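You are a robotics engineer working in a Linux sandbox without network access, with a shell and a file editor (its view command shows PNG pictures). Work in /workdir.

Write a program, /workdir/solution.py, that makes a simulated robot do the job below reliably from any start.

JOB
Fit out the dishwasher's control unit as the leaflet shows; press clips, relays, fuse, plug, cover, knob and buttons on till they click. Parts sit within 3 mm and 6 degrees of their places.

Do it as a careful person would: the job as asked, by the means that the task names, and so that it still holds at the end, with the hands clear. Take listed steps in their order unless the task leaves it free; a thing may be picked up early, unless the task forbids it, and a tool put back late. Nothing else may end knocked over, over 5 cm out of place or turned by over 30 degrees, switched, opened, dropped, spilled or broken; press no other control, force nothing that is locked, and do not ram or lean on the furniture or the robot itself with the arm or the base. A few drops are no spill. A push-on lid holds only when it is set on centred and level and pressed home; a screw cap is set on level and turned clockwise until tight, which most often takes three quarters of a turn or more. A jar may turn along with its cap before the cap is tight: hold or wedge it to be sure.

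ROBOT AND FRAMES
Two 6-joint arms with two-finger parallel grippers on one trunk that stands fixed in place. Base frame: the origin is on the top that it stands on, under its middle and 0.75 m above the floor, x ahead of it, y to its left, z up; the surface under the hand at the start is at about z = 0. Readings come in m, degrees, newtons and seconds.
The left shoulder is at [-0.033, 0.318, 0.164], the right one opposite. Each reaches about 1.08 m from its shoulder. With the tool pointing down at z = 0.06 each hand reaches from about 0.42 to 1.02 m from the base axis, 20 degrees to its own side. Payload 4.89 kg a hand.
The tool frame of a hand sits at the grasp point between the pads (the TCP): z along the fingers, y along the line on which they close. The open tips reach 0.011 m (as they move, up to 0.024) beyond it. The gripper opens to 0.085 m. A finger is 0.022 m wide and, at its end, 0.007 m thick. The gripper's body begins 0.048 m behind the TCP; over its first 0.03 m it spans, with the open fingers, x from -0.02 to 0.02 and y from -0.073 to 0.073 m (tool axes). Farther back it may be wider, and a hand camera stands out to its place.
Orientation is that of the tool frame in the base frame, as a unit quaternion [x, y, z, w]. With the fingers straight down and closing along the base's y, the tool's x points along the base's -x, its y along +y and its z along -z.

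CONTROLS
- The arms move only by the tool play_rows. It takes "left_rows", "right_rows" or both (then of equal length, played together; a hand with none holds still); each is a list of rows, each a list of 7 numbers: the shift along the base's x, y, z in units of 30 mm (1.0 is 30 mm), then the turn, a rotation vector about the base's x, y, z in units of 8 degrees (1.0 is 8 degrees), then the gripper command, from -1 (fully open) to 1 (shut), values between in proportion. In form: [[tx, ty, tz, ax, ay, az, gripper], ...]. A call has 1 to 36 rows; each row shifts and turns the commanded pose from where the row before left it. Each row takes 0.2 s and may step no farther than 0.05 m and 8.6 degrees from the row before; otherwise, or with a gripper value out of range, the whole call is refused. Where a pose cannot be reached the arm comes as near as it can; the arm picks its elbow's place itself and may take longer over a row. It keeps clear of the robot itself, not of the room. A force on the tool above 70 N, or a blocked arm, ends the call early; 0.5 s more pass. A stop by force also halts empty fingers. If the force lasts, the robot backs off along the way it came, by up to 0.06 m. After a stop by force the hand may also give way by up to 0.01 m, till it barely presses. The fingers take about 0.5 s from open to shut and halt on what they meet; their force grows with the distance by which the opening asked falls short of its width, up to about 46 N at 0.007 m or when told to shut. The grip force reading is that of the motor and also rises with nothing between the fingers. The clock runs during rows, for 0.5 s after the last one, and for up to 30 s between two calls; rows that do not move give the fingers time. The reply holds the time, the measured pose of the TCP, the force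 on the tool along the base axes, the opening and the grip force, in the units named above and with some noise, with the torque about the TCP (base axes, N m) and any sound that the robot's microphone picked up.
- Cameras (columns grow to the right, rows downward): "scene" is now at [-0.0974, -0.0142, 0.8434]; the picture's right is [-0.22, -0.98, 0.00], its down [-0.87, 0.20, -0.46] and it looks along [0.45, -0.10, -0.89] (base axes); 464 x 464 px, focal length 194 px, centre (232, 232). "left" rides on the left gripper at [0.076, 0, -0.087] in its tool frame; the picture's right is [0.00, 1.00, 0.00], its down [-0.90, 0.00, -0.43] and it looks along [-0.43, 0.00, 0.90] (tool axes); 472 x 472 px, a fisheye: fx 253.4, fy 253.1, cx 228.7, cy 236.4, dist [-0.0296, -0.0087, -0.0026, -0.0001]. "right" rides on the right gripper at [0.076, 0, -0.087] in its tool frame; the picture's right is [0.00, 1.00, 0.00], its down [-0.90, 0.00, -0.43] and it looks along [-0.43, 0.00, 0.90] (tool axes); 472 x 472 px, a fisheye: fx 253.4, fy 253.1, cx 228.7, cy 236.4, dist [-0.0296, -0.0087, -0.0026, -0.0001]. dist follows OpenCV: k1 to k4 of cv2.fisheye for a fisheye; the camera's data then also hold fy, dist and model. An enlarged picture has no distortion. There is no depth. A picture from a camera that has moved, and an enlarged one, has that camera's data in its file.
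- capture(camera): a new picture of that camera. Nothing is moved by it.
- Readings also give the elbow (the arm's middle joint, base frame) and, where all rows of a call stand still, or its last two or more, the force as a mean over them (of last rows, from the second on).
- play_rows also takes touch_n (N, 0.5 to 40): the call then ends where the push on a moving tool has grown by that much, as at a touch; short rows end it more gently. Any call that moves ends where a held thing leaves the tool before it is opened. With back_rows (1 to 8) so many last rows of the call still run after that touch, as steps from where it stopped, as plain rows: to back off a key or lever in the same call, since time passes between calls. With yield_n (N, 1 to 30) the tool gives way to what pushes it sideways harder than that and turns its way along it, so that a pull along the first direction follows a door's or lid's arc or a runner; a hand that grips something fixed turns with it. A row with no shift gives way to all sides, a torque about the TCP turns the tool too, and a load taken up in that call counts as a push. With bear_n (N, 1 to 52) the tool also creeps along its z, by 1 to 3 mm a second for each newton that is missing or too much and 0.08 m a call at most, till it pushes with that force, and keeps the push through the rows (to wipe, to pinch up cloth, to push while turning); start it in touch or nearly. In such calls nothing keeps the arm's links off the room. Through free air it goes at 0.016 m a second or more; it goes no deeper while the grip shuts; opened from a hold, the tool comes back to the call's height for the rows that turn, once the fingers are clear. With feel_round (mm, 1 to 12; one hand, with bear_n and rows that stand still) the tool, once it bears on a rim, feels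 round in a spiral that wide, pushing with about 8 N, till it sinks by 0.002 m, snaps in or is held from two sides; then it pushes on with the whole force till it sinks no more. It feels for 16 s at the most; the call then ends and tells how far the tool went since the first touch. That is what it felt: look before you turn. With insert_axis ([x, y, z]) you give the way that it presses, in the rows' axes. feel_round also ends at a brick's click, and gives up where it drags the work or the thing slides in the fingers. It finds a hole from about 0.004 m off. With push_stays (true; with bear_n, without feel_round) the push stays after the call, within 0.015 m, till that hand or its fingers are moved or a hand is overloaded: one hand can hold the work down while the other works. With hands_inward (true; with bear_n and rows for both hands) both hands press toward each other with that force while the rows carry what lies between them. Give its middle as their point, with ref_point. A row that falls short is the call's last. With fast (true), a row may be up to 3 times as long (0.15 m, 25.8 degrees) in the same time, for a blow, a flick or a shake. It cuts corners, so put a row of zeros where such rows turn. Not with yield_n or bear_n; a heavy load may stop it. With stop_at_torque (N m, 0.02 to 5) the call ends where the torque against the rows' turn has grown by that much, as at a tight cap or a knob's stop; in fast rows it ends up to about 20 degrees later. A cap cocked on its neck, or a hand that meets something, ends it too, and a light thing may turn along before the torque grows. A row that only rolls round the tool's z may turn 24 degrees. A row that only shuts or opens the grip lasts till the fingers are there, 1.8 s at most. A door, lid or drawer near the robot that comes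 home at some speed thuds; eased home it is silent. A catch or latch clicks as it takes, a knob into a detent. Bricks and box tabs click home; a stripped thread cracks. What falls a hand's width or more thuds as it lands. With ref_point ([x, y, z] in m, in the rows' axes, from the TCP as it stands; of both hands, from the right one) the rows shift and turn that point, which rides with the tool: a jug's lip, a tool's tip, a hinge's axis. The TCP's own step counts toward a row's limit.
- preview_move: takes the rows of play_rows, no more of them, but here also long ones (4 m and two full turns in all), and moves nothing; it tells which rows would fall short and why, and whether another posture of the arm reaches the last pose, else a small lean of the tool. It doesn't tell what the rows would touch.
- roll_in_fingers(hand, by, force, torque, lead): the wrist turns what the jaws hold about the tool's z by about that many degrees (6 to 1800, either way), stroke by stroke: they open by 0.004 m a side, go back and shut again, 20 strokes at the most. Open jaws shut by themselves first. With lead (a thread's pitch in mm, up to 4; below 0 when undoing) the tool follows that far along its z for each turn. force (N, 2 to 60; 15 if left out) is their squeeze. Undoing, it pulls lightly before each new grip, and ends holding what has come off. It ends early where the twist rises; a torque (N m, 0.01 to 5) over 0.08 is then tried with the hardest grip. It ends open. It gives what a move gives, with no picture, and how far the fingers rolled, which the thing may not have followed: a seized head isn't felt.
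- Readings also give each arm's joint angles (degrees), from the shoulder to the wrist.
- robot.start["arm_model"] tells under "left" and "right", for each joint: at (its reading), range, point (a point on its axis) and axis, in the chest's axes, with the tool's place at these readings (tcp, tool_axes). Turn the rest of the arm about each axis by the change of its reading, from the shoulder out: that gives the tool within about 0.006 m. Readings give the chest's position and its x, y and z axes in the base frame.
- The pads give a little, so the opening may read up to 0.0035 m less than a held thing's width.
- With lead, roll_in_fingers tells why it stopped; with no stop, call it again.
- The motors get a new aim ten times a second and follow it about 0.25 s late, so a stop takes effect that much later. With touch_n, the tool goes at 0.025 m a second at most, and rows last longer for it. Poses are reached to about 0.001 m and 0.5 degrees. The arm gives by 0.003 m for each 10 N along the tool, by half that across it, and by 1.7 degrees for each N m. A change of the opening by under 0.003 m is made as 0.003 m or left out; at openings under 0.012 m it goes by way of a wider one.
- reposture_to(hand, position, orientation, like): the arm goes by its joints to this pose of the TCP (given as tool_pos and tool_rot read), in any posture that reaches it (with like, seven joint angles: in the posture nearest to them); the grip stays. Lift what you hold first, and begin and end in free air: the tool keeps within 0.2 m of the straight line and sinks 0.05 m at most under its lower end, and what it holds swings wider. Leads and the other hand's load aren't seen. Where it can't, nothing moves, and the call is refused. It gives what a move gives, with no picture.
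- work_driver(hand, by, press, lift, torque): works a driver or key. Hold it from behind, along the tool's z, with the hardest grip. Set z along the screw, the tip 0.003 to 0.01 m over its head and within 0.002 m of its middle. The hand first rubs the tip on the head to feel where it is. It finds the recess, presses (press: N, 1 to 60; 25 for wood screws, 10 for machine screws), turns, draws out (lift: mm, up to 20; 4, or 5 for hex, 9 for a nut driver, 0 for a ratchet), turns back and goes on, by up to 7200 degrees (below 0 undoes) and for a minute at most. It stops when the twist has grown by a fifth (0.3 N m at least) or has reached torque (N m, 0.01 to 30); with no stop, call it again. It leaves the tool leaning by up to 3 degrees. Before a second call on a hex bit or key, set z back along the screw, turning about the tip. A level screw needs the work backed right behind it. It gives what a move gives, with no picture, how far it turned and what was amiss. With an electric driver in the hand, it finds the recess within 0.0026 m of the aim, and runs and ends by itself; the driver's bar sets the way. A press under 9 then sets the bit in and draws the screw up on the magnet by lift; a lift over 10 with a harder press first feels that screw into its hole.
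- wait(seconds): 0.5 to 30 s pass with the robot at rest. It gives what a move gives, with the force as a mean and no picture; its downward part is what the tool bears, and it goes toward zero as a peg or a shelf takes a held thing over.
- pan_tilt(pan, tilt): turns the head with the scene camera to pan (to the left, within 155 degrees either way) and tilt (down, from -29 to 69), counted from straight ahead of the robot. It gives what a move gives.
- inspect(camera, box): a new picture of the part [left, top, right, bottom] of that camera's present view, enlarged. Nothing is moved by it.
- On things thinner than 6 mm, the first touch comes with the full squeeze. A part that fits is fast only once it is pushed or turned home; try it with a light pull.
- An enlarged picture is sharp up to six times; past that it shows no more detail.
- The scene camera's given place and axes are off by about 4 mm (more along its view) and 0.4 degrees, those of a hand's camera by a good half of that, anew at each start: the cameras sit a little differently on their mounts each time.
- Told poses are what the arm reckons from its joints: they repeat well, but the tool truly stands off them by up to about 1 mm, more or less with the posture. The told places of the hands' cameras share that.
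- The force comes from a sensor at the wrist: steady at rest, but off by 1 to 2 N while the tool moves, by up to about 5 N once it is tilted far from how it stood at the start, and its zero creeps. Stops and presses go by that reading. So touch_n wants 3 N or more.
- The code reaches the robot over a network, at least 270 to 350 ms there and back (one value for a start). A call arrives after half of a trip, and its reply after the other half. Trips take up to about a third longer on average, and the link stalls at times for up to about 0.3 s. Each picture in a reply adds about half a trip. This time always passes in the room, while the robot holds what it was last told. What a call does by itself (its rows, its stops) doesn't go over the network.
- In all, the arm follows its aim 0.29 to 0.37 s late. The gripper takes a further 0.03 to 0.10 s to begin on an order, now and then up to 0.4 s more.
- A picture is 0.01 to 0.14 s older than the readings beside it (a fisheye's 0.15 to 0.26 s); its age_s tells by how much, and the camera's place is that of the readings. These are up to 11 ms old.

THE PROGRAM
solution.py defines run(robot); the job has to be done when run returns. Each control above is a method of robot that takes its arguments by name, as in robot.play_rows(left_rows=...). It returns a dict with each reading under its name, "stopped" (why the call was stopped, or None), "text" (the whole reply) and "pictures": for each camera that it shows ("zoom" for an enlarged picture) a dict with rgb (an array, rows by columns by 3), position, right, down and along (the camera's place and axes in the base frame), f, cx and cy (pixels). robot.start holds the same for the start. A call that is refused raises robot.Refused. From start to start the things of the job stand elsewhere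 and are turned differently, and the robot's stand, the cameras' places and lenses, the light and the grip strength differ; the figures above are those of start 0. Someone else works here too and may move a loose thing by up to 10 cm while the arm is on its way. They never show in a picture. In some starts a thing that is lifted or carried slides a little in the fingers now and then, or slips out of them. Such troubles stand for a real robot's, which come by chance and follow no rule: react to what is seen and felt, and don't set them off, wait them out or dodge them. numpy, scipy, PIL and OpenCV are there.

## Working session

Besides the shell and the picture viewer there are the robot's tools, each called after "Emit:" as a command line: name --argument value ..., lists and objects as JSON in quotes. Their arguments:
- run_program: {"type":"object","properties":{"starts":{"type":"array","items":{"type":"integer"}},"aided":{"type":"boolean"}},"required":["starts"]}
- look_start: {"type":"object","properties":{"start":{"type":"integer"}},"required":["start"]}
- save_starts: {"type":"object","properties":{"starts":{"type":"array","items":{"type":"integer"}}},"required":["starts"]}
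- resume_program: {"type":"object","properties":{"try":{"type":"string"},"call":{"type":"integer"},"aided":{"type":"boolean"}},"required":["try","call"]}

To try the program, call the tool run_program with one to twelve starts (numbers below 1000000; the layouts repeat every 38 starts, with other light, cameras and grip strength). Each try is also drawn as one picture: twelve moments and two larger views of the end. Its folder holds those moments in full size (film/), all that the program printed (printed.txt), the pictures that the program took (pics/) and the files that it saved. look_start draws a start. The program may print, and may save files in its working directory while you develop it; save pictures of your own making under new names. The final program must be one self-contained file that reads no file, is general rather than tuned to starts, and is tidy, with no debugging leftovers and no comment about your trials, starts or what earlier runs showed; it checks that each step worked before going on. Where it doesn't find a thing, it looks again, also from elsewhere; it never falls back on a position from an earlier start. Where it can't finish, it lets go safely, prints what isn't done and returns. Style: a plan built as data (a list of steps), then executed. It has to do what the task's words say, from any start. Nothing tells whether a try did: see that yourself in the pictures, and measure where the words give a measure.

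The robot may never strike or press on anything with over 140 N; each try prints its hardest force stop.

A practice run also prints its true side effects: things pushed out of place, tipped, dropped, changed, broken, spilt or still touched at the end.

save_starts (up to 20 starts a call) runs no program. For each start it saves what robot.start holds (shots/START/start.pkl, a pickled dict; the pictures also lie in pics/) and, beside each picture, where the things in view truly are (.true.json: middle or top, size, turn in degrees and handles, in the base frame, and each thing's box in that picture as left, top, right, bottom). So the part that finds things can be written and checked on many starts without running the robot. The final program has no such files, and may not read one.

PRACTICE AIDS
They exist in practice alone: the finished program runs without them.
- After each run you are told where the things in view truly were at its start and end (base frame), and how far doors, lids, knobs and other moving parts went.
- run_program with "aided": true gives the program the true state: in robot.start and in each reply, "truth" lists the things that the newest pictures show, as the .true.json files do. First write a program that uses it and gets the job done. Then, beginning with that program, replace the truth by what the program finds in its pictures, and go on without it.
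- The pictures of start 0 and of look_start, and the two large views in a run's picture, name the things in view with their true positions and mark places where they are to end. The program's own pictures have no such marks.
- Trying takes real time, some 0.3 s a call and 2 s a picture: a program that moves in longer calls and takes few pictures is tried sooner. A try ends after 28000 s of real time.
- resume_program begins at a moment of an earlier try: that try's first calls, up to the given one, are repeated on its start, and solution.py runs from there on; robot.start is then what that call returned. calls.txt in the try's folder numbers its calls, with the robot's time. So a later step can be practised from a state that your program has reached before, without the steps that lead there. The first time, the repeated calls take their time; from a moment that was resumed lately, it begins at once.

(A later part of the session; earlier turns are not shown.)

```bash
cd /workdir && cat src/f_arm.py src/g_scene.py src/h_hand.py
```

```text
# -------------------------------------------------------------------- arms

WIDEST = 0.085
CAMERA_ON_TOOL = pose([0.076, 0, -0.087], np.array([[0, 1, 0], [-0.9036, 0, -0.4284], [-0.4284, 0, 0.9036]]).T)


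class Chain:
    """The joints of one arm."""

    def __init__(self, model, chest):
        self.used = [i for i, axis in enumerate(model['axis']) if any(axis)]
        self.zero = np.array(model['at'])[self.used]
        self.low, self.high = np.array(model['range'])[self.used].T
        self.points = np.array(model['point'])[self.used] + chest
        self.axes = unit(np.array(model['axis'])[self.used])
        axes = Rotation.from_matrix(np.array(model['tool_axes']).T).as_matrix()
        self.tool = pose(np.array(model['tcp']) + chest, axes)

    def forward(self, joints):
        """The tool's pose, and a point and the axis of each joint."""
        turns = Rotation.from_rotvec(self.axes * (joints - self.zero)[:, None], degrees=True).as_matrix()
        frame, points, axes = np.eye(4), [], []
        for point, axis, rot in zip(self.points, self.axes, turns):
            points.append(apply(frame, point))
            axes.append(frame[:3, :3] @ axis)
            frame = frame @ pose(point - rot @ point, rot)
        return frame @ self.tool, np.array(points), np.array(axes)

    def solve(self, goal, margin=5.0):
        """The joint angles for a tool pose, elbow up, or None if it is out of reach."""
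        joints = np.array([heading(goal[:3, 3] - self.points[0]) * self.axes[0, 2], 0, 110, 110, 90, 0])
        tool, _, axes = self.forward(joints)
        joints[5] = axes[5, 2] * (heading(goal[:3, 1]) - heading(tool[:3, 1]))
        for _ in range(25):
            tool, points, axes = self.forward(joints)
            gap, spin = between(tool, goal)
            if np.linalg.norm(gap) < 1e-4 and np.linalg.norm(spin) < 0.02:
                joints[5] = (joints[5] + 180) % 360 - 180
                inside = np.all(joints > self.low + margin) and np.all(joints < self.high - margin)
                return joints if inside and 20 < joints[4] < 160 else None
            jacobian = np.hstack([np.cross(axes, tool[:3, 3] - points), axes]).T
            step = np.degrees(np.linalg.lstsq(jacobian, np.r_[gap, np.radians(spin)], rcond=1e-4)[0])
            joints = joints + step * min(1, 25 / np.abs(step).max())
        return None


def straight(start, goal, step=0.04, angle=7.0):
    """The poses that lead straight from start to goal, a row's length apart."""
    gap, spin = between(start, goal)
    count = int(max(1, np.ceil(np.linalg.norm(gap) / step), np.ceil(np.linalg.norm(spin) / angle)))
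    return [pose(start[:3, 3] + gap * t, Rotation.from_rotvec(spin * t, degrees=True).as_matrix() @ start[:3, :3])
            for t in np.arange(1, count + 1) / count]


class Arm:
    """One arm with its gripper and camera: what it reads, and its plain moves."""

    def __init__(self, robot, side):
        self.robot, self.side = robot, side
        self.chain = Chain(robot.start['arm_model'][side], np.array(robot.start['chest position']))
        self.lens = robot.start['pictures'][side]
        self.opening, self.clicked = WIDEST, False
        self.note(robot.start)

    def note(self, reply):
        self.reply = reply
        self.tool = pose(reply[self.side + '_tool_pos'], Rotation.from_quat(reply[self.side + '_tool_rot']).as_matrix())
        self.joints = np.array(reply[self.side + '_joint angles'])[self.chain.used]
        self.gap = reply[self.side + '_finger_gap']
        self.force = np.array(reply[self.side + '_force'])
        self.clicked = self.clicked or any(sound in str(reply.get('heard')) for sound in ('snap', 'click'))

    def rows(self, poses):
        steps = [between(a, b) for a, b in zip([self.tool] + poses, poses)]
        grip = float(np.clip(1 - 2 * self.opening / WIDEST, -1, 1))
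        return {self.side + '_rows': [[*(gap / 0.03).tolist(), *(spin / 8).tolist(), grip] for gap, spin in steps]}

    def play(self, poses, **options):
        """Moves through the poses; returns why it was stopped, if it was."""
        poses = [step for start, end in zip([self.tool] + poses, poses) for step in straight(start, end, 0.045, 8)]
        for first in range(0, len(poses), 36):
            self.note(self.robot.play_rows(**self.rows(poses[first:first + 36]), **options))
            if self.reply['stopped']:
                break
        return self.reply['stopped']

    def reaches(self, poses):
        """Whether the robot itself says that it can move through the poses."""
        every = int(np.ceil(len(poses) / 36))
        try:
            return 'every row is in reach' in self.robot.preview_move(**self.rows(poses[::-every][::-1]))
        except self.robot.Refused:
            return False

    def sweep(self, start, goal):
        """The poses from start to goal, turning the way round that the wrist allows."""
        first, last = self.chain.solve(start, margin=-5), self.chain.solve(goal)
        if first is None or last is None:
            return None
        if np.array_equal(start[:3, :3], self.tool[:3, :3]):
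            first[5] += 360 * round((self.joints[5] - first[5]) / 360)
        way = np.linspace(0, 1, 2 + int(np.abs(last - first).max() / 30))[1:-1]
        stops = [start] + [pose(start[:3, 3] * (1 - t) + goal[:3, 3] * t,
                                self.chain.forward(first + t * (last - first))[0][:3, :3]) for t in way] + [goal]
        return [step for a, b in zip(stops, stops[1:]) for step in straight(a, b)]

    def set_opening(self, opening):
        self.opening = opening
        self.play([self.tool] * 3)

    def picture(self, point, radius):
        """An enlarged picture of the ball about a point."""
        local = apply(inv(self.tool @ CAMERA_ON_TOOL), point)
        ball = local + radius * np.vstack([np.eye(3), -np.eye(3)])
        off_axis = np.arctan2(np.hypot(ball[:, 0], ball[:, 1]), ball[:, 2])[:, None]
        bent = off_axis * (1 + self.lens['dist'][0] * off_axis ** 2 + self.lens['dist'][1] * off_axis ** 4)
        pixels = unit(ball[:, :2]) * bent * self.lens['f'] + [self.lens['cx'], self.lens['cy']]
        width = len(self.lens['rgb'])
        size = int(np.clip(np.ptp(pixels, axis=0).max(), width / 6, width * 0.7))
        left, top = np.clip((pixels.min(0) + pixels.max(0) - size) / 2, 0, width - size).astype(int).tolist()
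        return self.robot.inspect(camera=self.side, box=[left, top, left + size, top + size])['pictures']['zoom']


# ------------------------------------------------------------------- scene

FAR = 0.04  # wider gaps than this are not told apart


class Thing:
    """A thing and where it is: on the table, in a hand, or fitted to another thing."""

    def __init__(self, name, shape, frame=None, carrier=None):
        self.name, self.shape = name, shape
        self.carrier, self.local = carrier, frame
        self.examined, self.clicked, self.guesses = False, False, []

    @property
    def frame(self):
        return self.local if self.carrier is None else self.carrier.frame @ self.local

    @property
    def middle(self):
        return apply(self.frame, self.shape.middle)

    @property
    def held(self):
        return self.carrier.held if isinstance(self.carrier, Thing) else self.carrier is not None

    @property
    def root(self):
        return self.carrier.root if isinstance(self.carrier, Thing) else self

    def ride_on(self, carrier):
        """From now on the thing moves with this hand or thing, or with none."""
        frame, self.carrier = self.frame, carrier
        self.local = frame if carrier is None else inv(carrier.frame) @ frame

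    def seen_at(self, frame):
        """Takes a new pose; what the thing is fitted to goes along."""
        if isinstance(self.carrier, Thing):
            self.carrier.seen_at(frame @ inv(self.local))
        else:
            self.local = frame if self.carrier is None else inv(self.carrier.frame) @ frame


def room_for(shape, frame, obstacles):
    """How far a shape at this pose is from the obstacles, at least."""
    points, middle, least = apply(frame, shape.probes), apply(frame, shape.middle), FAR
    for thing in obstacles:
        if np.linalg.norm(thing.middle - middle) < thing.shape.radius + shape.radius + least:
            there = thing.frame
            least = thing.shape.distance(apply(inv(there), points), least)
            least = shape.distance(apply(inv(frame) @ there, thing.shape.probes), least)
    return least


def hull_of(things):
    return Hull.joined([thing.shape.hull.placed(thing.frame) for thing in things])


def lattice(xs, ys, step):
    """Rows (x, y, 0) that cover the ranges, and how many there are along x and along y."""
    x, y = np.meshgrid(np.arange(*xs, step), np.arange(*ys, step), indexing='ij')
    return np.c_[x.ravel(), y.ravel(), np.zeros(x.size)], x.shape


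class Scene:
    """The things on the table, as far as they are known."""

    def __init__(self, shapes):
        self.things = {name: Thing(name, shape) for name, shape in shapes.items()}
        self.board = self.things['board']
        self.table = Thing('table', Shape([Solid(rect(2000, 2000), -50, 0, plain=True)], 8), np.eye(4))
        self.fixtures = []
        beyond_ends = [Solid(rect(300, 500, side * 535, 50), 0, 65, plain=True) for side in (-1, 1)]
        self.clutter = Thing('clutter', Shape(beyond_ends, 8), np.eye(4), self.board)

    def __getitem__(self, name):
        return self.things[name]

    def add_arm_foot(self, point):
        self.fixtures.append(Thing('arm', Shape([Solid(circle(190), 0, 230, plain=True)], 8), shift(*point[:2])))

    def standing(self, but=()):
        """All that is known to stand on the table."""
        known = [thing for thing in self.things.values() if thing.local is not None and not thing.held]
        return [thing for thing in known + self.fixtures if thing not in but]

    def obstacles(self, but=(), wary=True):
        """What a hand can run into; if wary, also whatever may lie beyond the board's ends."""
        wary = wary and self.board.local is not None
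        return self.standing(but) + [self.table] + ([self.clutter] if wary else [])

    def free_spots(self, but, count=14):
        """Points on the board or the table with most level room about them."""
        step = 5 * MM
        points, size = lattice((-0.385, 0.385), (-0.21, 0.17), step)
        points = apply(self.board.frame, points)
        kept = Thing('place', self['housing'].shape, HOUSING_ON_BOARD, self.board)
        points[:, 2] = hull_of(self.standing(but) + [kept]).heights(points)
        taken = np.float32(points[:, 2] > self.board.frame[2, 3] + 10 * MM).reshape(size)
        on_board = (points[:, 2] > 4 * MM).reshape(size)

        def away_from(mask):
            return cv2.distanceTransform(np.pad(np.uint8(mask == 0), 1), cv2.DIST_L2, 5)[1:-1, 1:-1] * step

        room = np.minimum(away_from(taken), 2 * np.where(on_board, away_from(~on_board), away_from(on_board))).ravel()
        for arm in self.fixtures:
            room[np.linalg.norm((points - arm.middle)[:, :2], axis=1) < 0.32] *= 0.5
        spots = []
        for i in np.argsort(-room):
            if len(spots) < count and room[i] > 0.03 and all(np.linalg.norm(points[i] - s) > 0.04 for s in spots):
                spots.append(points[i])
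        return spots


# ------------------------------------------------------------------- hands

HOVER = 0.05
LEEWAY = 0.022  # kept free about a hand and its load on their way
WRIST_RADIUS = 0.07


class Hand(Arm):
    """An arm that knows the scene: it finds its way, takes pictures, grips and lets go."""

    def __init__(self, robot, side, scene):
        super().__init__(robot, side)
        self.scene, self.camera = scene, Camera()
        self.partner, self.load, self.taken_at, self.width, self.weight = None, None, None, 0.0, 0.0
        self.foot = self.chain.points[0] * [1, 1, 0]
        self.rest = shift(0.40, self.foot[1] * 1.45, 0.32) @ DOWN
        scene.add_arm_foot(self.foot)

    @property
    def frame(self):
        return self.tool

    def reluctance(self, point):
        """Lower for the hand that is better placed to work at a point."""
        resting = apart(self.tool, self.rest)[0] < 0.01
        return np.linalg.norm(point - self.foot) + (0.12 if resting else 0)

    def room(self, tool, opening, obstacles):
        """How far the hand is from the obstacles at this pose; negative if it cannot be there."""
        joints = self.chain.solve(tool, margin=0)
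        if joints is None:
            return -1.0
        wrist, reach = self.chain.forward(joints)[1][3:5], WRIST_RADIUS + FAR
        clear = min(thing.shape.distance(apply(inv(thing.frame), wrist), reach)
                    for thing in obstacles if thing not in self.scene.fixtures)
        return min(clear - WRIST_RADIUS, room_for(hand_shape(opening), tool, obstacles))

    def room_on_way(self, tool, obstacles=None):
        """The room about the hand as it is now, with its load."""
        obstacles = obstacles or self.scene.obstacles()
        if self.load is None:
            return self.room(tool, max(self.opening, self.gap), obstacles)
        return min(self.room(tool, self.gap, obstacles), room_for(self.load.shape, tool @ self.load.local, obstacles))

    def routes(self, goal):
        """Clear ways to a pose: up, across and down, the lowest first."""
        obstacles = self.scene.obstacles()

        def clear(poses, room):
            return all(self.room_on_way(step, obstacles) > room for step in poses)

        first, last = (min(LEEWAY, self.room_on_way(end, obstacles)) - 2 * MM for end in (self.tool, goal))
        for height in min(self.tool[2, 3], goal[2, 3]) + np.array([0, 0.03, 0.06, 0.1, 0.15, 0.22, 0.3]):
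            start, end = (shift(z=max(0.0, height - frame[2, 3])) @ frame for frame in (self.tool, goal))
            up, down = straight(self.tool, start), straight(end, goal)
            for outward in (0.0, 0.1):
                across = self.sweep(start, end)
                if across:
                    bow = np.sin(np.linspace(0, np.pi, len(across) + 1)[1:]) * min(outward, 0.008 * len(across))
                    across = [shift(x=x) @ step for x, step in zip(bow, across)]
                    if clear(across[:-1], LEEWAY) and clear(up, first) and clear(down, last):
                        yield up + across + down

    def make_way(self):
        """Sends the other hand to its rest."""
        other = self.partner
        if apart(other.tool, other.rest)[0] > 0.01:
            other.go(other.rest)

    def travel(self, goal):
        self.make_way()
        self.go(goal)

    def go(self, goal):
        way = next((way for way in itertools.islice(self.routes(goal), 6) if self.reaches(way)), None)
        if way is None:
            raise NoWay(f'the {self.side} hand finds no way')
        self.move(way + [goal] * 2)

    def move(self, poses, **options):
        """Moves through poses where nothing should be met."""
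        stopped = self.play(poses, **options)
        self.check_load()
        if stopped:
            raise Trouble(f'the {self.side} hand was stopped: {stopped}')

    def slide(self, goal):
        self.move(straight(self.tool, goal, 0.02) + [goal] * 2)

    def rise(self):
        self.slide(shift(z=HOVER) @ self.tool)

    def lower(self, goal, beyond=0.0, force=5.0):
        """Lines up with a pose and comes down to it slowly, till a touch; returns how far short of it it is."""
        lined_up, end = shift(z=min(0.03, (self.tool[2, 3] - goal[2, 3]) * 0.7)) @ goal, shift(z=-beyond) @ goal
        self.play(straight(self.tool, lined_up, 4 * MM, 2) + straight(lined_up, end, 4 * MM), touch_n=float(force))
        self.check_load()
        return self.tool[2, 3] - goal[2, 3]

    def bear(self, force):
        """Pushes along the fingers and gives way sideways, so that nothing jams."""
        self.move([self.tool] * 5, bear_n=force, yield_n=2)

    def press(self):
        """Presses harder and harder till it clicks, then eases off."""
        for force in (20, 36, 52, 52):
            if not self.clicked:
                self.bear(force)
        self.bear(2)

    def check_load(self):
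        if self.load is not None and self.gap < 0.5 * self.width:
            lost, self.load = self.load, None
            lost.ride_on(None)
            lost.examined = False
            raise Trouble(f'the {lost.name} slipped out')

    def take(self, thing, grip):
        """Shuts the fingers on a thing, which they centre between them, and lifts it."""
        unloaded = self.force
        self.set_opening(0.0)
        if not -4.5 * MM < self.gap - grip.width < 2.5 * MM:
            self.set_opening(max(self.gap, grip.width) + 8 * MM)
            raise Trouble(f'the fingers did not get hold of the {thing.name}')
        off = apply(inv(self.tool) @ thing.frame, grip.pose[:3, 3])
        thing.carrier, thing.local = self, shift(off[0], 0, off[2]) @ inv(grip.pose)
        self.load, self.taken_at, self.width = thing, self.tool, grip.width
        self.rise()
        self.weight = max(0.0, unloaded[2] - self.force[2])

    def let_go(self, opening):
        self.load.ride_on(None)
        self.load.examined, self.load = False, None
        self.set_opening(opening)
        self.rise()

    def view(self, point, radius, of_load=False):
        """A picture of the ball about a point."""
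        hulls = [hand_shape(max(self.gap, 0)).hull.placed(self.tool)]
        if self.load is not None and not of_load:
            hulls.append(hull_of(thing for thing in self.scene.things.values() if thing.root is self.load))
        return View(self.picture(point, radius), self.camera, Hull.joined(hulls))
```

```bash
cd /workdir && cat src/i_finder.py src/j_planner.py
```

```text
# ----------------------------------------------------------------- finding

OUTLOOKS = [  # where the hands stand to look over the table: at first, and when they look again
    {'right': [(0.38, -0.42), (0.38, -0.20)], 'left': [(0.38, 0.25), (0.38, 0.03)]},
    {'right': [(0.48, -0.53), (0.48, -0.31), (0.48, -0.09)], 'left': [(0.48, 0.35), (0.48, 0.13)]},
    {'right': [(0.32, -0.55), (0.32, -0.30), (0.32, -0.09)], 'left': [(0.32, 0.37), (0.32, 0.13)]},
]
FURNITURE = {  # ranges of x, y and heading for what stands flat on the table
    'board': ((0.2, 0.44), (-0.3, 0.15), (-110, -69, 2.5)),
    'leaflet': ((0.48, 0.8), (-0.4, 0.2), (-114, -65, 3)),
}
ANYWHERE = ((0.06, 0.6), (-0.66, 0.5), (0, 360, 10))
SIGHTS = np.array([[0.014, 0.055, 0.172], [-0.051, -0.055, 0.172], [-0.051, 0.055, 0.172], [0.014, -0.055, 0.172]])


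def aimed(rot, sight, point):
    """The tool's pose with this turn, from whose camera a point lies along a sight in the tool's axes."""
    return pose(point - rot[:3, :3] @ (CAMERA_ON_TOOL[:3, 3] + sight), rot[:3, :3])


class Finder:
    """Finds the things with the hands' cameras, and keeps the scene up to date."""

    def __init__(self, scene, hands):
        self.scene, self.hands = scene, hands

    def past_others(self, views, thing):
        others = hull_of(self.scene.standing(but=[thing]))
        return [view.past(others) for view in views]

    def begin(self):
        """Looks over the table, and learns on the way how each camera sits and sees."""
        views = self.overview(OUTLOOKS[0])
        for hand in self.hands:
            hand.camera.balance([view for view in views if view.camera is hand.camera])
        self.find_large(views)
        for hand in sorted(self.hands, key=lambda hand: hand.reluctance(self.scene.board.middle), reverse=True):
            self.calibrate(hand)
        self.find_large(views)
        self.find_small(views)

    def survey(self, outlooks):
        views = self.overview(outlooks)
        self.find_large(views)
        self.find_small(views)

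    def overview(self, outlooks):
        views = []
        for hand in self.hands:
            for x, y in outlooks[hand.side]:
                try:
                    hand.travel(shift(x, y, 0.32) @ DOWN)
                except NoWay:
                    continue
                views += [hand.view(np.array([x + ahead, y, 0]), 0.15) for ahead in (-0.18, 0.02)]
        return views

    def find_large(self, views):
        """Finds the large things that lie open to view."""
        large = [thing for thing in self.scene.things.values() if not thing.shape.tumbles and not thing.held]
        covered = [thing.carrier for thing in large] + [self.scene['card']] * (self.scene['cover'].carrier is not None)
        found = []
        for thing in (thing for thing in reversed(large) if thing not in covered):
            shape, flat = thing.shape, thing.name in FURNITURE
            xs, ys, headings = FURNITURE.get(thing.name, ANYWHERE)
            height = 0.0 if flat else 9 * MM if thing.carrier is None else thing.frame[2, 3]
            middles = lattice(xs, ys, 0.012)[0] + Z * (height + shape.middle[2])
            frames = spread(shape, [turn('z', angle) for angle in np.arange(*headings)], middles)
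            frames = search(shape, frames, views, (8, 5, 3), rise=0.0 if flat else 0.6, keep=10)
            screen = hull_of(found)
            fits = [refine(shape, frame, [view.past(screen) for view in views], (5, 4, 3, 2), (0, 0, flat, flat, flat, 0))
                    for frame in [*frames[:2], *([thing.frame] if thing.local is not None else [])]]
            frame, agree = max(fits, key=lambda fit: fit[1])
            if agree > 0.3:
                thing.seen_at(frame)
                thing.examined = False
                found.append(thing)

    def find_small(self, views):
        """Gives each loose small part its likeliest place, and other guesses to try."""
        loose = [thing for thing in self.scene.things.values() if thing.shape.tumbles and thing.carrier is None]
        others = self.scene.standing(but=loose)
        ground = lattice(*ANYWHERE[:2], 4 * MM)[0]
        ground[:, 2] = hull_of(others).heights(ground)
        for shape in dict.fromkeys(thing.shape for thing in loose):
            twins = [thing for thing in loose if thing.shape is shape]
            guesses = self.spots(shape, ground[ground[:, 2] < 0.065], views, others)
            for thing, frame in itertools.zip_longest(twins, guesses[:len(twins)]):
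                thing.local, thing.guesses, thing.examined = frame, guesses[len(twins):len(twins) + 2], False

    def spots(self, shape, ground, views, others):
        """Poses, well apart, at which the views show something like the shape; the best first."""
        masks = [apply(thing.frame, np.vstack([solid.lower, solid.upper]))
                 for thing in others if thing is not self.scene.board for solid in thing.shape.solids
                 if not solid.flat and (solid.colour not in ('black', 'green') or solid.colour == shape.colour)]
        middles, coloured = ground + Z * shape.size.min() / 2, np.zeros(len(ground))
        for view in views:
            evidence, local = Evidence(view, 3, masks), apply(inv(view.pose), middles)
            cells = evidence.cells(*(local[:, :2] / np.maximum(local[:, 2:], 0.01)).T)
            coloured = np.maximum(coloured, evidence.maps[..., list(COLOURS).index(shape.colour)][cells])
        middles = middles[coloured > 0.35]
        if not len(middles):
            return []
        turns = resting_turns(shape, 45) if len(middles) < 5000 else [np.eye(4)]
        frames, found = search(shape, spread(shape, turns, middles), views, (3, 2), masks, keep=32), []
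        for frame in frames:
            if all(np.linalg.norm(apply(frame, shape.middle) - apply(f, shape.middle)) > shape.radius for f in found):
                found.append(frame)
        return found

    def calibrate(self, hand):
        """Fits the camera's mount to views of the nearer of card and cover from several slants."""
        known = [self.scene[name] for name in ('card', 'cover') if self.scene[name].local is not None]
        thing, views = min(known, key=lambda thing: np.linalg.norm(thing.middle - hand.foot)), []
        slants = [turn('x', 25), turn('x', -25), turn('y', 22), turn('y', -15), turn('z', 70), turn('z', -70)]
        for slant, aside in zip(slants, itertools.cycle((0.04, -0.04))):
            for distance in (0.21, 0.27):
                try:
                    hand.travel(aimed(slant @ DOWN, np.array([-0.06, aside, distance]), thing.middle))
                except NoWay:
                    continue
                views.append(hand.view(thing.middle, thing.shape.radius * 0.9))
                break
        views, mount = self.past_others(views, thing), hand.camera.mount_error
        frame, agree = refine(thing.shape, thing.frame, views, (6, 5, 4, 3, 2, 1.5, 1, 0.8, 0.6), calibrate=True)
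        if agree > 0.4:
            thing.seen_at(frame)
        else:
            hand.camera.mount_error = mount

    def views_of(self, thing):
        """Close views of a thing, one after the other, each from a new side."""
        point, seen = thing.middle, []
        radius, scale = (0.036, 1.0) if thing.shape.tumbles else (thing.shape.radius * 0.88, 1.5)
        screen = hull_of(self.scene.standing(but=[thing]) if thing.shape.tumbles else [])
        for hand in sorted(self.hands, key=lambda hand: hand.reluctance(point)):
            for farther, angle, sight in itertools.product((1, 1.4), (0, 45, -45, 90, -90, 135, -135), SIGHTS):
                tool = aimed(turn('z', angle) @ DOWN, sight * scale * farther, point)
                eye = (tool @ CAMERA_ON_TOOL)[:3, 3]
                if (any(unit(eye - point) @ other > np.cos(np.radians(30)) for other in seen)
                        or screen.hides(point[None] + Z * radius / 3, eye)[0] or hand.room_on_way(tool) < 0.015):
                    continue
                try:
                    hand.travel(tool)
                except NoWay:
                    continue
                seen.append(unit(eye - point))
                yield hand.view(point, radius)

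    def examine(self, thing):
        """Looks at a thing closely; returns whether it is there, and its pose is then exact."""
        more, shape = self.views_of(thing), thing.shape
        views = self.past_others(list(itertools.islice(more, 2)), thing)
        if len(views) < 2:
            return False
        if shape.tumbles:
            frame, quality, lead = identify(shape, thing.frame, views)
            while 0.35 < quality and (quality < 0.6 or lead < 0.1) and len(views) < 4 and (view := next(more, None)):
                views += self.past_others([view], thing)
                frame, quality, lead = identify(shape, thing.frame, views)
            frame = at_rest(shape, frame, views, hull_of([self.scene.board]))
        else:
            frame, quality = refine(shape, thing.frame, views, (6, 4, 3, 2, 1.2, 0.8, 0.6))
        thing.examined = quality > 0.5 and room_for(shape, frame, [self.scene.board, self.scene.table]) > -4 * MM
        if not thing.examined:
            return False
        thing.seen_at(frame)
        for twin in self.scene.standing(but=[thing]):
            if twin.shape is shape and twin.carrier is None and np.linalg.norm(twin.middle - thing.middle) < 0.012:
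                twin.local = None
        return True

    def locate(self, thing):
        """Makes sure where a thing is: looks for it again, and from elsewhere, if it is not where it was."""
        for outlooks in OUTLOOKS + [None]:
            if thing.local is not None and (thing.examined or self.examine(thing)):
                return
            while thing.guesses:
                thing.local = thing.guesses.pop(0)
                if self.examine(thing):
                    return
            if thing.shape.tumbles:
                thing.local = None
            if outlooks:
                self.survey(outlooks)
        raise Trouble(f'the {thing.name} is nowhere to be seen')

    def confirm(self, thing, view):
        """Corrects a thing's pose by one more view; raises Trouble if it has been moved."""
        firm = 0.1 if thing.shape.tumbles else 0.01
        frame, agree = refine(thing.shape, thing.frame, self.past_others([view], thing), (3, 2, 1.2, 0.8, 0.6),
                              stiff=(0, 0, firm, firm, firm, 0))
        if agree < 0.45:
            thing.examined = False
            raise Trouble(f'the {thing.name} is not where it was')
        thing.seen_at(frame)


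# ---------------------------------------------------------------- planning

RELEASE = 5 * MM  # how far the fingers open to leave a fitted part
FINGER_HALF_WIDTH = 0.011
HANDLES = {  # where the finger tips go on a large part, and its width there along y, in mm
    'housing': [((x, y, 10), 6) for x in (0, -20, 20) for y in (62, -62)],
    'card': [((-6, -5, 11), 14)],
    'cover': [((0, 5, 40), 28)],
}


class Grip:
    """How a hand holds a thing: the tool's pose in the thing's frame."""

    def __init__(self, tips, closing, back, width, cost):
        self.tips = pose(tips, np.array([np.cross(back, closing), closing, -back]).T)
        self.pose = self.tips @ shift(z=-tip_reach(width))
        self.width, self.cost = width, cost


class Move(NamedTuple):
    """A hand takes a thing with a grip, opened so far beforehand, and brings it to the target."""
    hand: Hand
    thing: Thing
    grip: Grip
    opening: float
    target: np.ndarray


def top_grips(thing):
    """The grips from straight above a thing that stands upright."""
    shape = thing.shape
    if not shape.tumbles:
        return [Grip(np.array(tips) * MM, Y * side, Z, width * MM, abs(tips[0]) / 100)
                for tips, width in HANDLES[thing.name] for side in (1, -1)]
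    if shape.is_round:
        depths, closings = (11, 8), [(turn('z', angle)[:3, 1], 0) for angle in range(0, 360, 30)]
    else:
        depths, closings = (14, 9), [(Y, 0), (-Y, 0), (X, 0.2), (-X, 0.2)]
    return [Grip(Z * (shape.size[2] - depth * MM) + np.cross(Z, closing) * aside * MM, closing, Z,
                 width_of(shape, closing), cost + (depths[0] - depth + abs(aside)) / 10)
            for depth in depths for closing, cost in closings for aside in (0, 5, -5)]


def width_of(shape, closing):
    return shape.size[0] if shape.is_round else np.abs(closing) @ shape.size


def slanted_grip(shape, closing, back, ups, lifted, aside, cost):
    """A grip as deep as the table allows in two stances of a small part; None if that holds too little."""
    width, across = width_of(shape, closing), np.cross(back, closing)
    tips = shape.core.mean(0) - back * 5 * MM + across * aside
    for up, spare in list(zip(ups, (2 * MM + lifted, 2 * MM))) * 2:
        lowest = tips @ up - FINGER_HALF_WIDTH * abs(across @ up) - (width / 2 + 0.012) * abs(closing @ up)
        tips = tips + up * max(0.0, (shape.corners @ up).min() + spare - lowest)
    core = shape.core - tips
    held = np.mean((np.abs(core @ across) < FINGER_HALF_WIDTH) & (core @ back > 0.5 * MM))
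    return Grip(tips, closing, back, width, cost + 2 * max(0.0, 0.6 - held)) if held > 0.25 else None


def tipping_grips(shape, frame, upright):
    """Pairs of a grip and the direction in the part that is up once it is set down, upright or on its side."""
    up, found = frame[2, :3], []
    if not shape.is_round:
        closings = [X, Y]
    elif abs(up[2]) < 0.9:
        closings = [unit(np.cross(up, Z))]
    else:
        closings = [turn('z', angle)[:3, 0] for angle in range(0, 180, 30)]
    for closing in (closing for closing in closings if abs(closing @ up) < 0.65):
        flank = np.cross(Z, closing)
        for new_up, slant in itertools.product([Z] if upright else [flank, -flank], range(-70, 71, 5)):
            back = Rotation.from_rotvec(closing * slant, degrees=True).apply(new_up)
            first = lean(frame[:3, :3] @ back)
            whole = np.degrees(np.arccos(np.clip(up @ new_up, -1, 1)))
            if first <= 45 and first + abs(slant) < whole + 25 and (abs(slant) >= 45 or slant % 15 == 0):
                cost = (first / 45) ** 2 + (slant / 70) ** 4
                grips = [slanted_grip(shape, closing * side, back, (up, new_up), lifted * MM, aside * MM,
                                      cost + 0.06 * (lifted + abs(aside)))
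                         for side in (1, -1) for lifted in (0, 3, 6) for aside in (0, 5, -5)]
                found += [(grip, new_up) for grip in grips if grip]
    return sorted(found, key=lambda pair: pair[0].cost)


def set_down(shape, up, spot, angle):
    """The pose of a part that rests on a spot with a direction of its own pointing up."""
    rot = turn('z', angle)[:3, :3] @ Rotation.align_vectors([Z], [up])[0].as_matrix()
    return pose(spot - (rot @ shape.middle) * [1, 1, 0] - Z * (shape.corners @ up).min(), rot)


class Planner:
    """Chooses hands, grips and places for which there is room."""

    def __init__(self, scene, hands):
        self.scene, self.hands = scene, hands

    def ease(self, hand, thing, tool, opening, wary=False):
        """The room for a hand that comes down to a pose; it may come much closer to the board and the table."""
        floor = [self.scene.board, self.scene.table]
        others = [other for other in self.scene.obstacles(floor, wary) if other.root is not thing and other not in floor]
        least = 4 * room_for(hand_shape(opening), tool, floor)
        for height in (0, 0.012, 0.03, HOVER):
            if least > 0:
                least = min(least, hand.room(shift(z=height) @ tool, opening, others))
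        return least

    def opening(self, hand, thing, frame, grip, need):
        """How wide the hand can open to take a thing with so much room to spare; None if not enough."""
        for extra in (14 * MM, 7 * MM):
            if self.ease(hand, thing, frame @ grip.pose, grip.width + extra) > need:
                return grip.width + extra
        return None

    @staticmethod
    def can_do(hand, *tools):
        """Whether the robot itself says that the hand gets down to these poses, one after the other."""
        way = []
        hand.make_way()
        for low in tools:
            high = shift(z=0.1) @ low
            across = hand.sweep(way[-1] if way else hand.tool, high)
            if across is None:
                return False
            way += across[::-3][::-1] + [low, high]
        return hand.reaches(way)

    def direct(self, thing, targets):
        """A move that brings an upright thing to one of the targets, pairs of a pose and a cost; or None."""
        if lean(thing.frame[:3, 2]) > 35:
            return None
        options = sorted(((hand.reluctance(thing.middle) * 3 + grip.cost + cost, hand, grip, target)
                          for hand in self.hands for grip in top_grips(thing) for target, cost in targets),
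                         key=lambda option: option[0])
        opening = functools.cache(lambda hand, grip, need: self.opening(hand, thing, thing.frame, grip, need))
        eases, refusals = {}, 0
        for need, (_, hand, grip, target) in itertools.product((2.5 * MM, 1.0 * MM), options):
            if opening(hand, grip, need) is None:
                continue
            tool = target @ grip.pose
            key = (hand, grip.width, np.rint(tool * 1000).astype(int).tobytes())
            if key not in eases:
                eases[key] = self.ease(hand, thing, tool, grip.width + RELEASE)
            if eases[key] > need:
                if self.can_do(hand, thing.frame @ grip.pose, tool):
                    return Move(hand, thing, grip, opening(hand, grip, need), target)
                eases[key], refusals = -1, refusals + 1
                if refusals > 25:
                    break
        return None

    def poke(self, thing):
        """A hand, and the pose in a thing's frame at which its shut fingers touch the middle of its top."""
        top = shift(*apply(thing.frame, Z * thing.shape.corners[:, 2].max())) @ turn('z', heading(thing.frame[:3, 0]))
        top = top @ DOWN @ shift(z=-tip_reach(0))
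        for hand in sorted(self.hands, key=lambda hand: hand.reluctance(thing.middle)):
            tools = sorted((top @ turn('z', angle) for angle in range(0, 360, 30)), key=lambda t: apart(t, hand.tool)[1])
            for need, tool in itertools.product((5 * MM, MM), tools):
                if self.ease(hand, thing, shift(z=-4 * MM) @ tool, 0) > need and self.can_do(hand, tool):
                    return hand, inv(thing.frame) @ tool
        raise Trouble(f'no hand can press on the {thing.name}')

    def staging(self, thing):
        """A move that sets a small part down on a free spot: upright, or else so that it can be tipped next."""
        spots, refusals = self.scene.free_spots(but=[thing]), 0
        hands = sorted(self.hands, key=lambda hand: hand.reluctance(thing.middle))
        for upright, need, hand in itertools.product((True, False), (4 * MM, 1.5 * MM), hands):
            for grip, up in tipping_grips(thing.shape, thing.frame, upright):
                if room_for(hand_shape(grip.width), set_down(thing.shape, up, Z * 0, 0) @ grip.pose, [self.scene.table]) < MM:
                    continue
                opening = self.opening(hand, thing, thing.frame, grip, need)
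                for target in itertools.islice(self.places(hand, thing, grip, up, spots), 3 if opening else 0):
                    if self.can_do(hand, thing.frame @ grip.pose, target @ grip.pose):
                        return Move(hand, thing, grip, opening, target)
                    refusals += 1
                if refusals > 40:
                    return None
        return None

    def places(self, hand, thing, grip, up, spots):
        """The poses on free spots at which the hand can set a part down, the nearest and least turned first."""
        targets = [(0.02 * rank + np.linalg.norm(spot - thing.middle) / 2, set_down(thing.shape, up, spot, angle))
                   for rank, spot in enumerate(spots) for angle in range(0, 360, 30)]
        for _, target in sorted(targets, key=lambda pair: pair[0] + apart(thing.frame, pair[1])[1] / 1000):
            if self.ease(hand, thing, target @ grip.pose, grip.width + 14 * MM, wary=True) < 5 * MM:
                continue
            following = tipping_grips(thing.shape, target, True)[:12] if up[2] < 0.9 else None
            if following is None or any(self.opening(hand, thing, target, grip, 5 * MM) for grip, _ in following):
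                yield target
```

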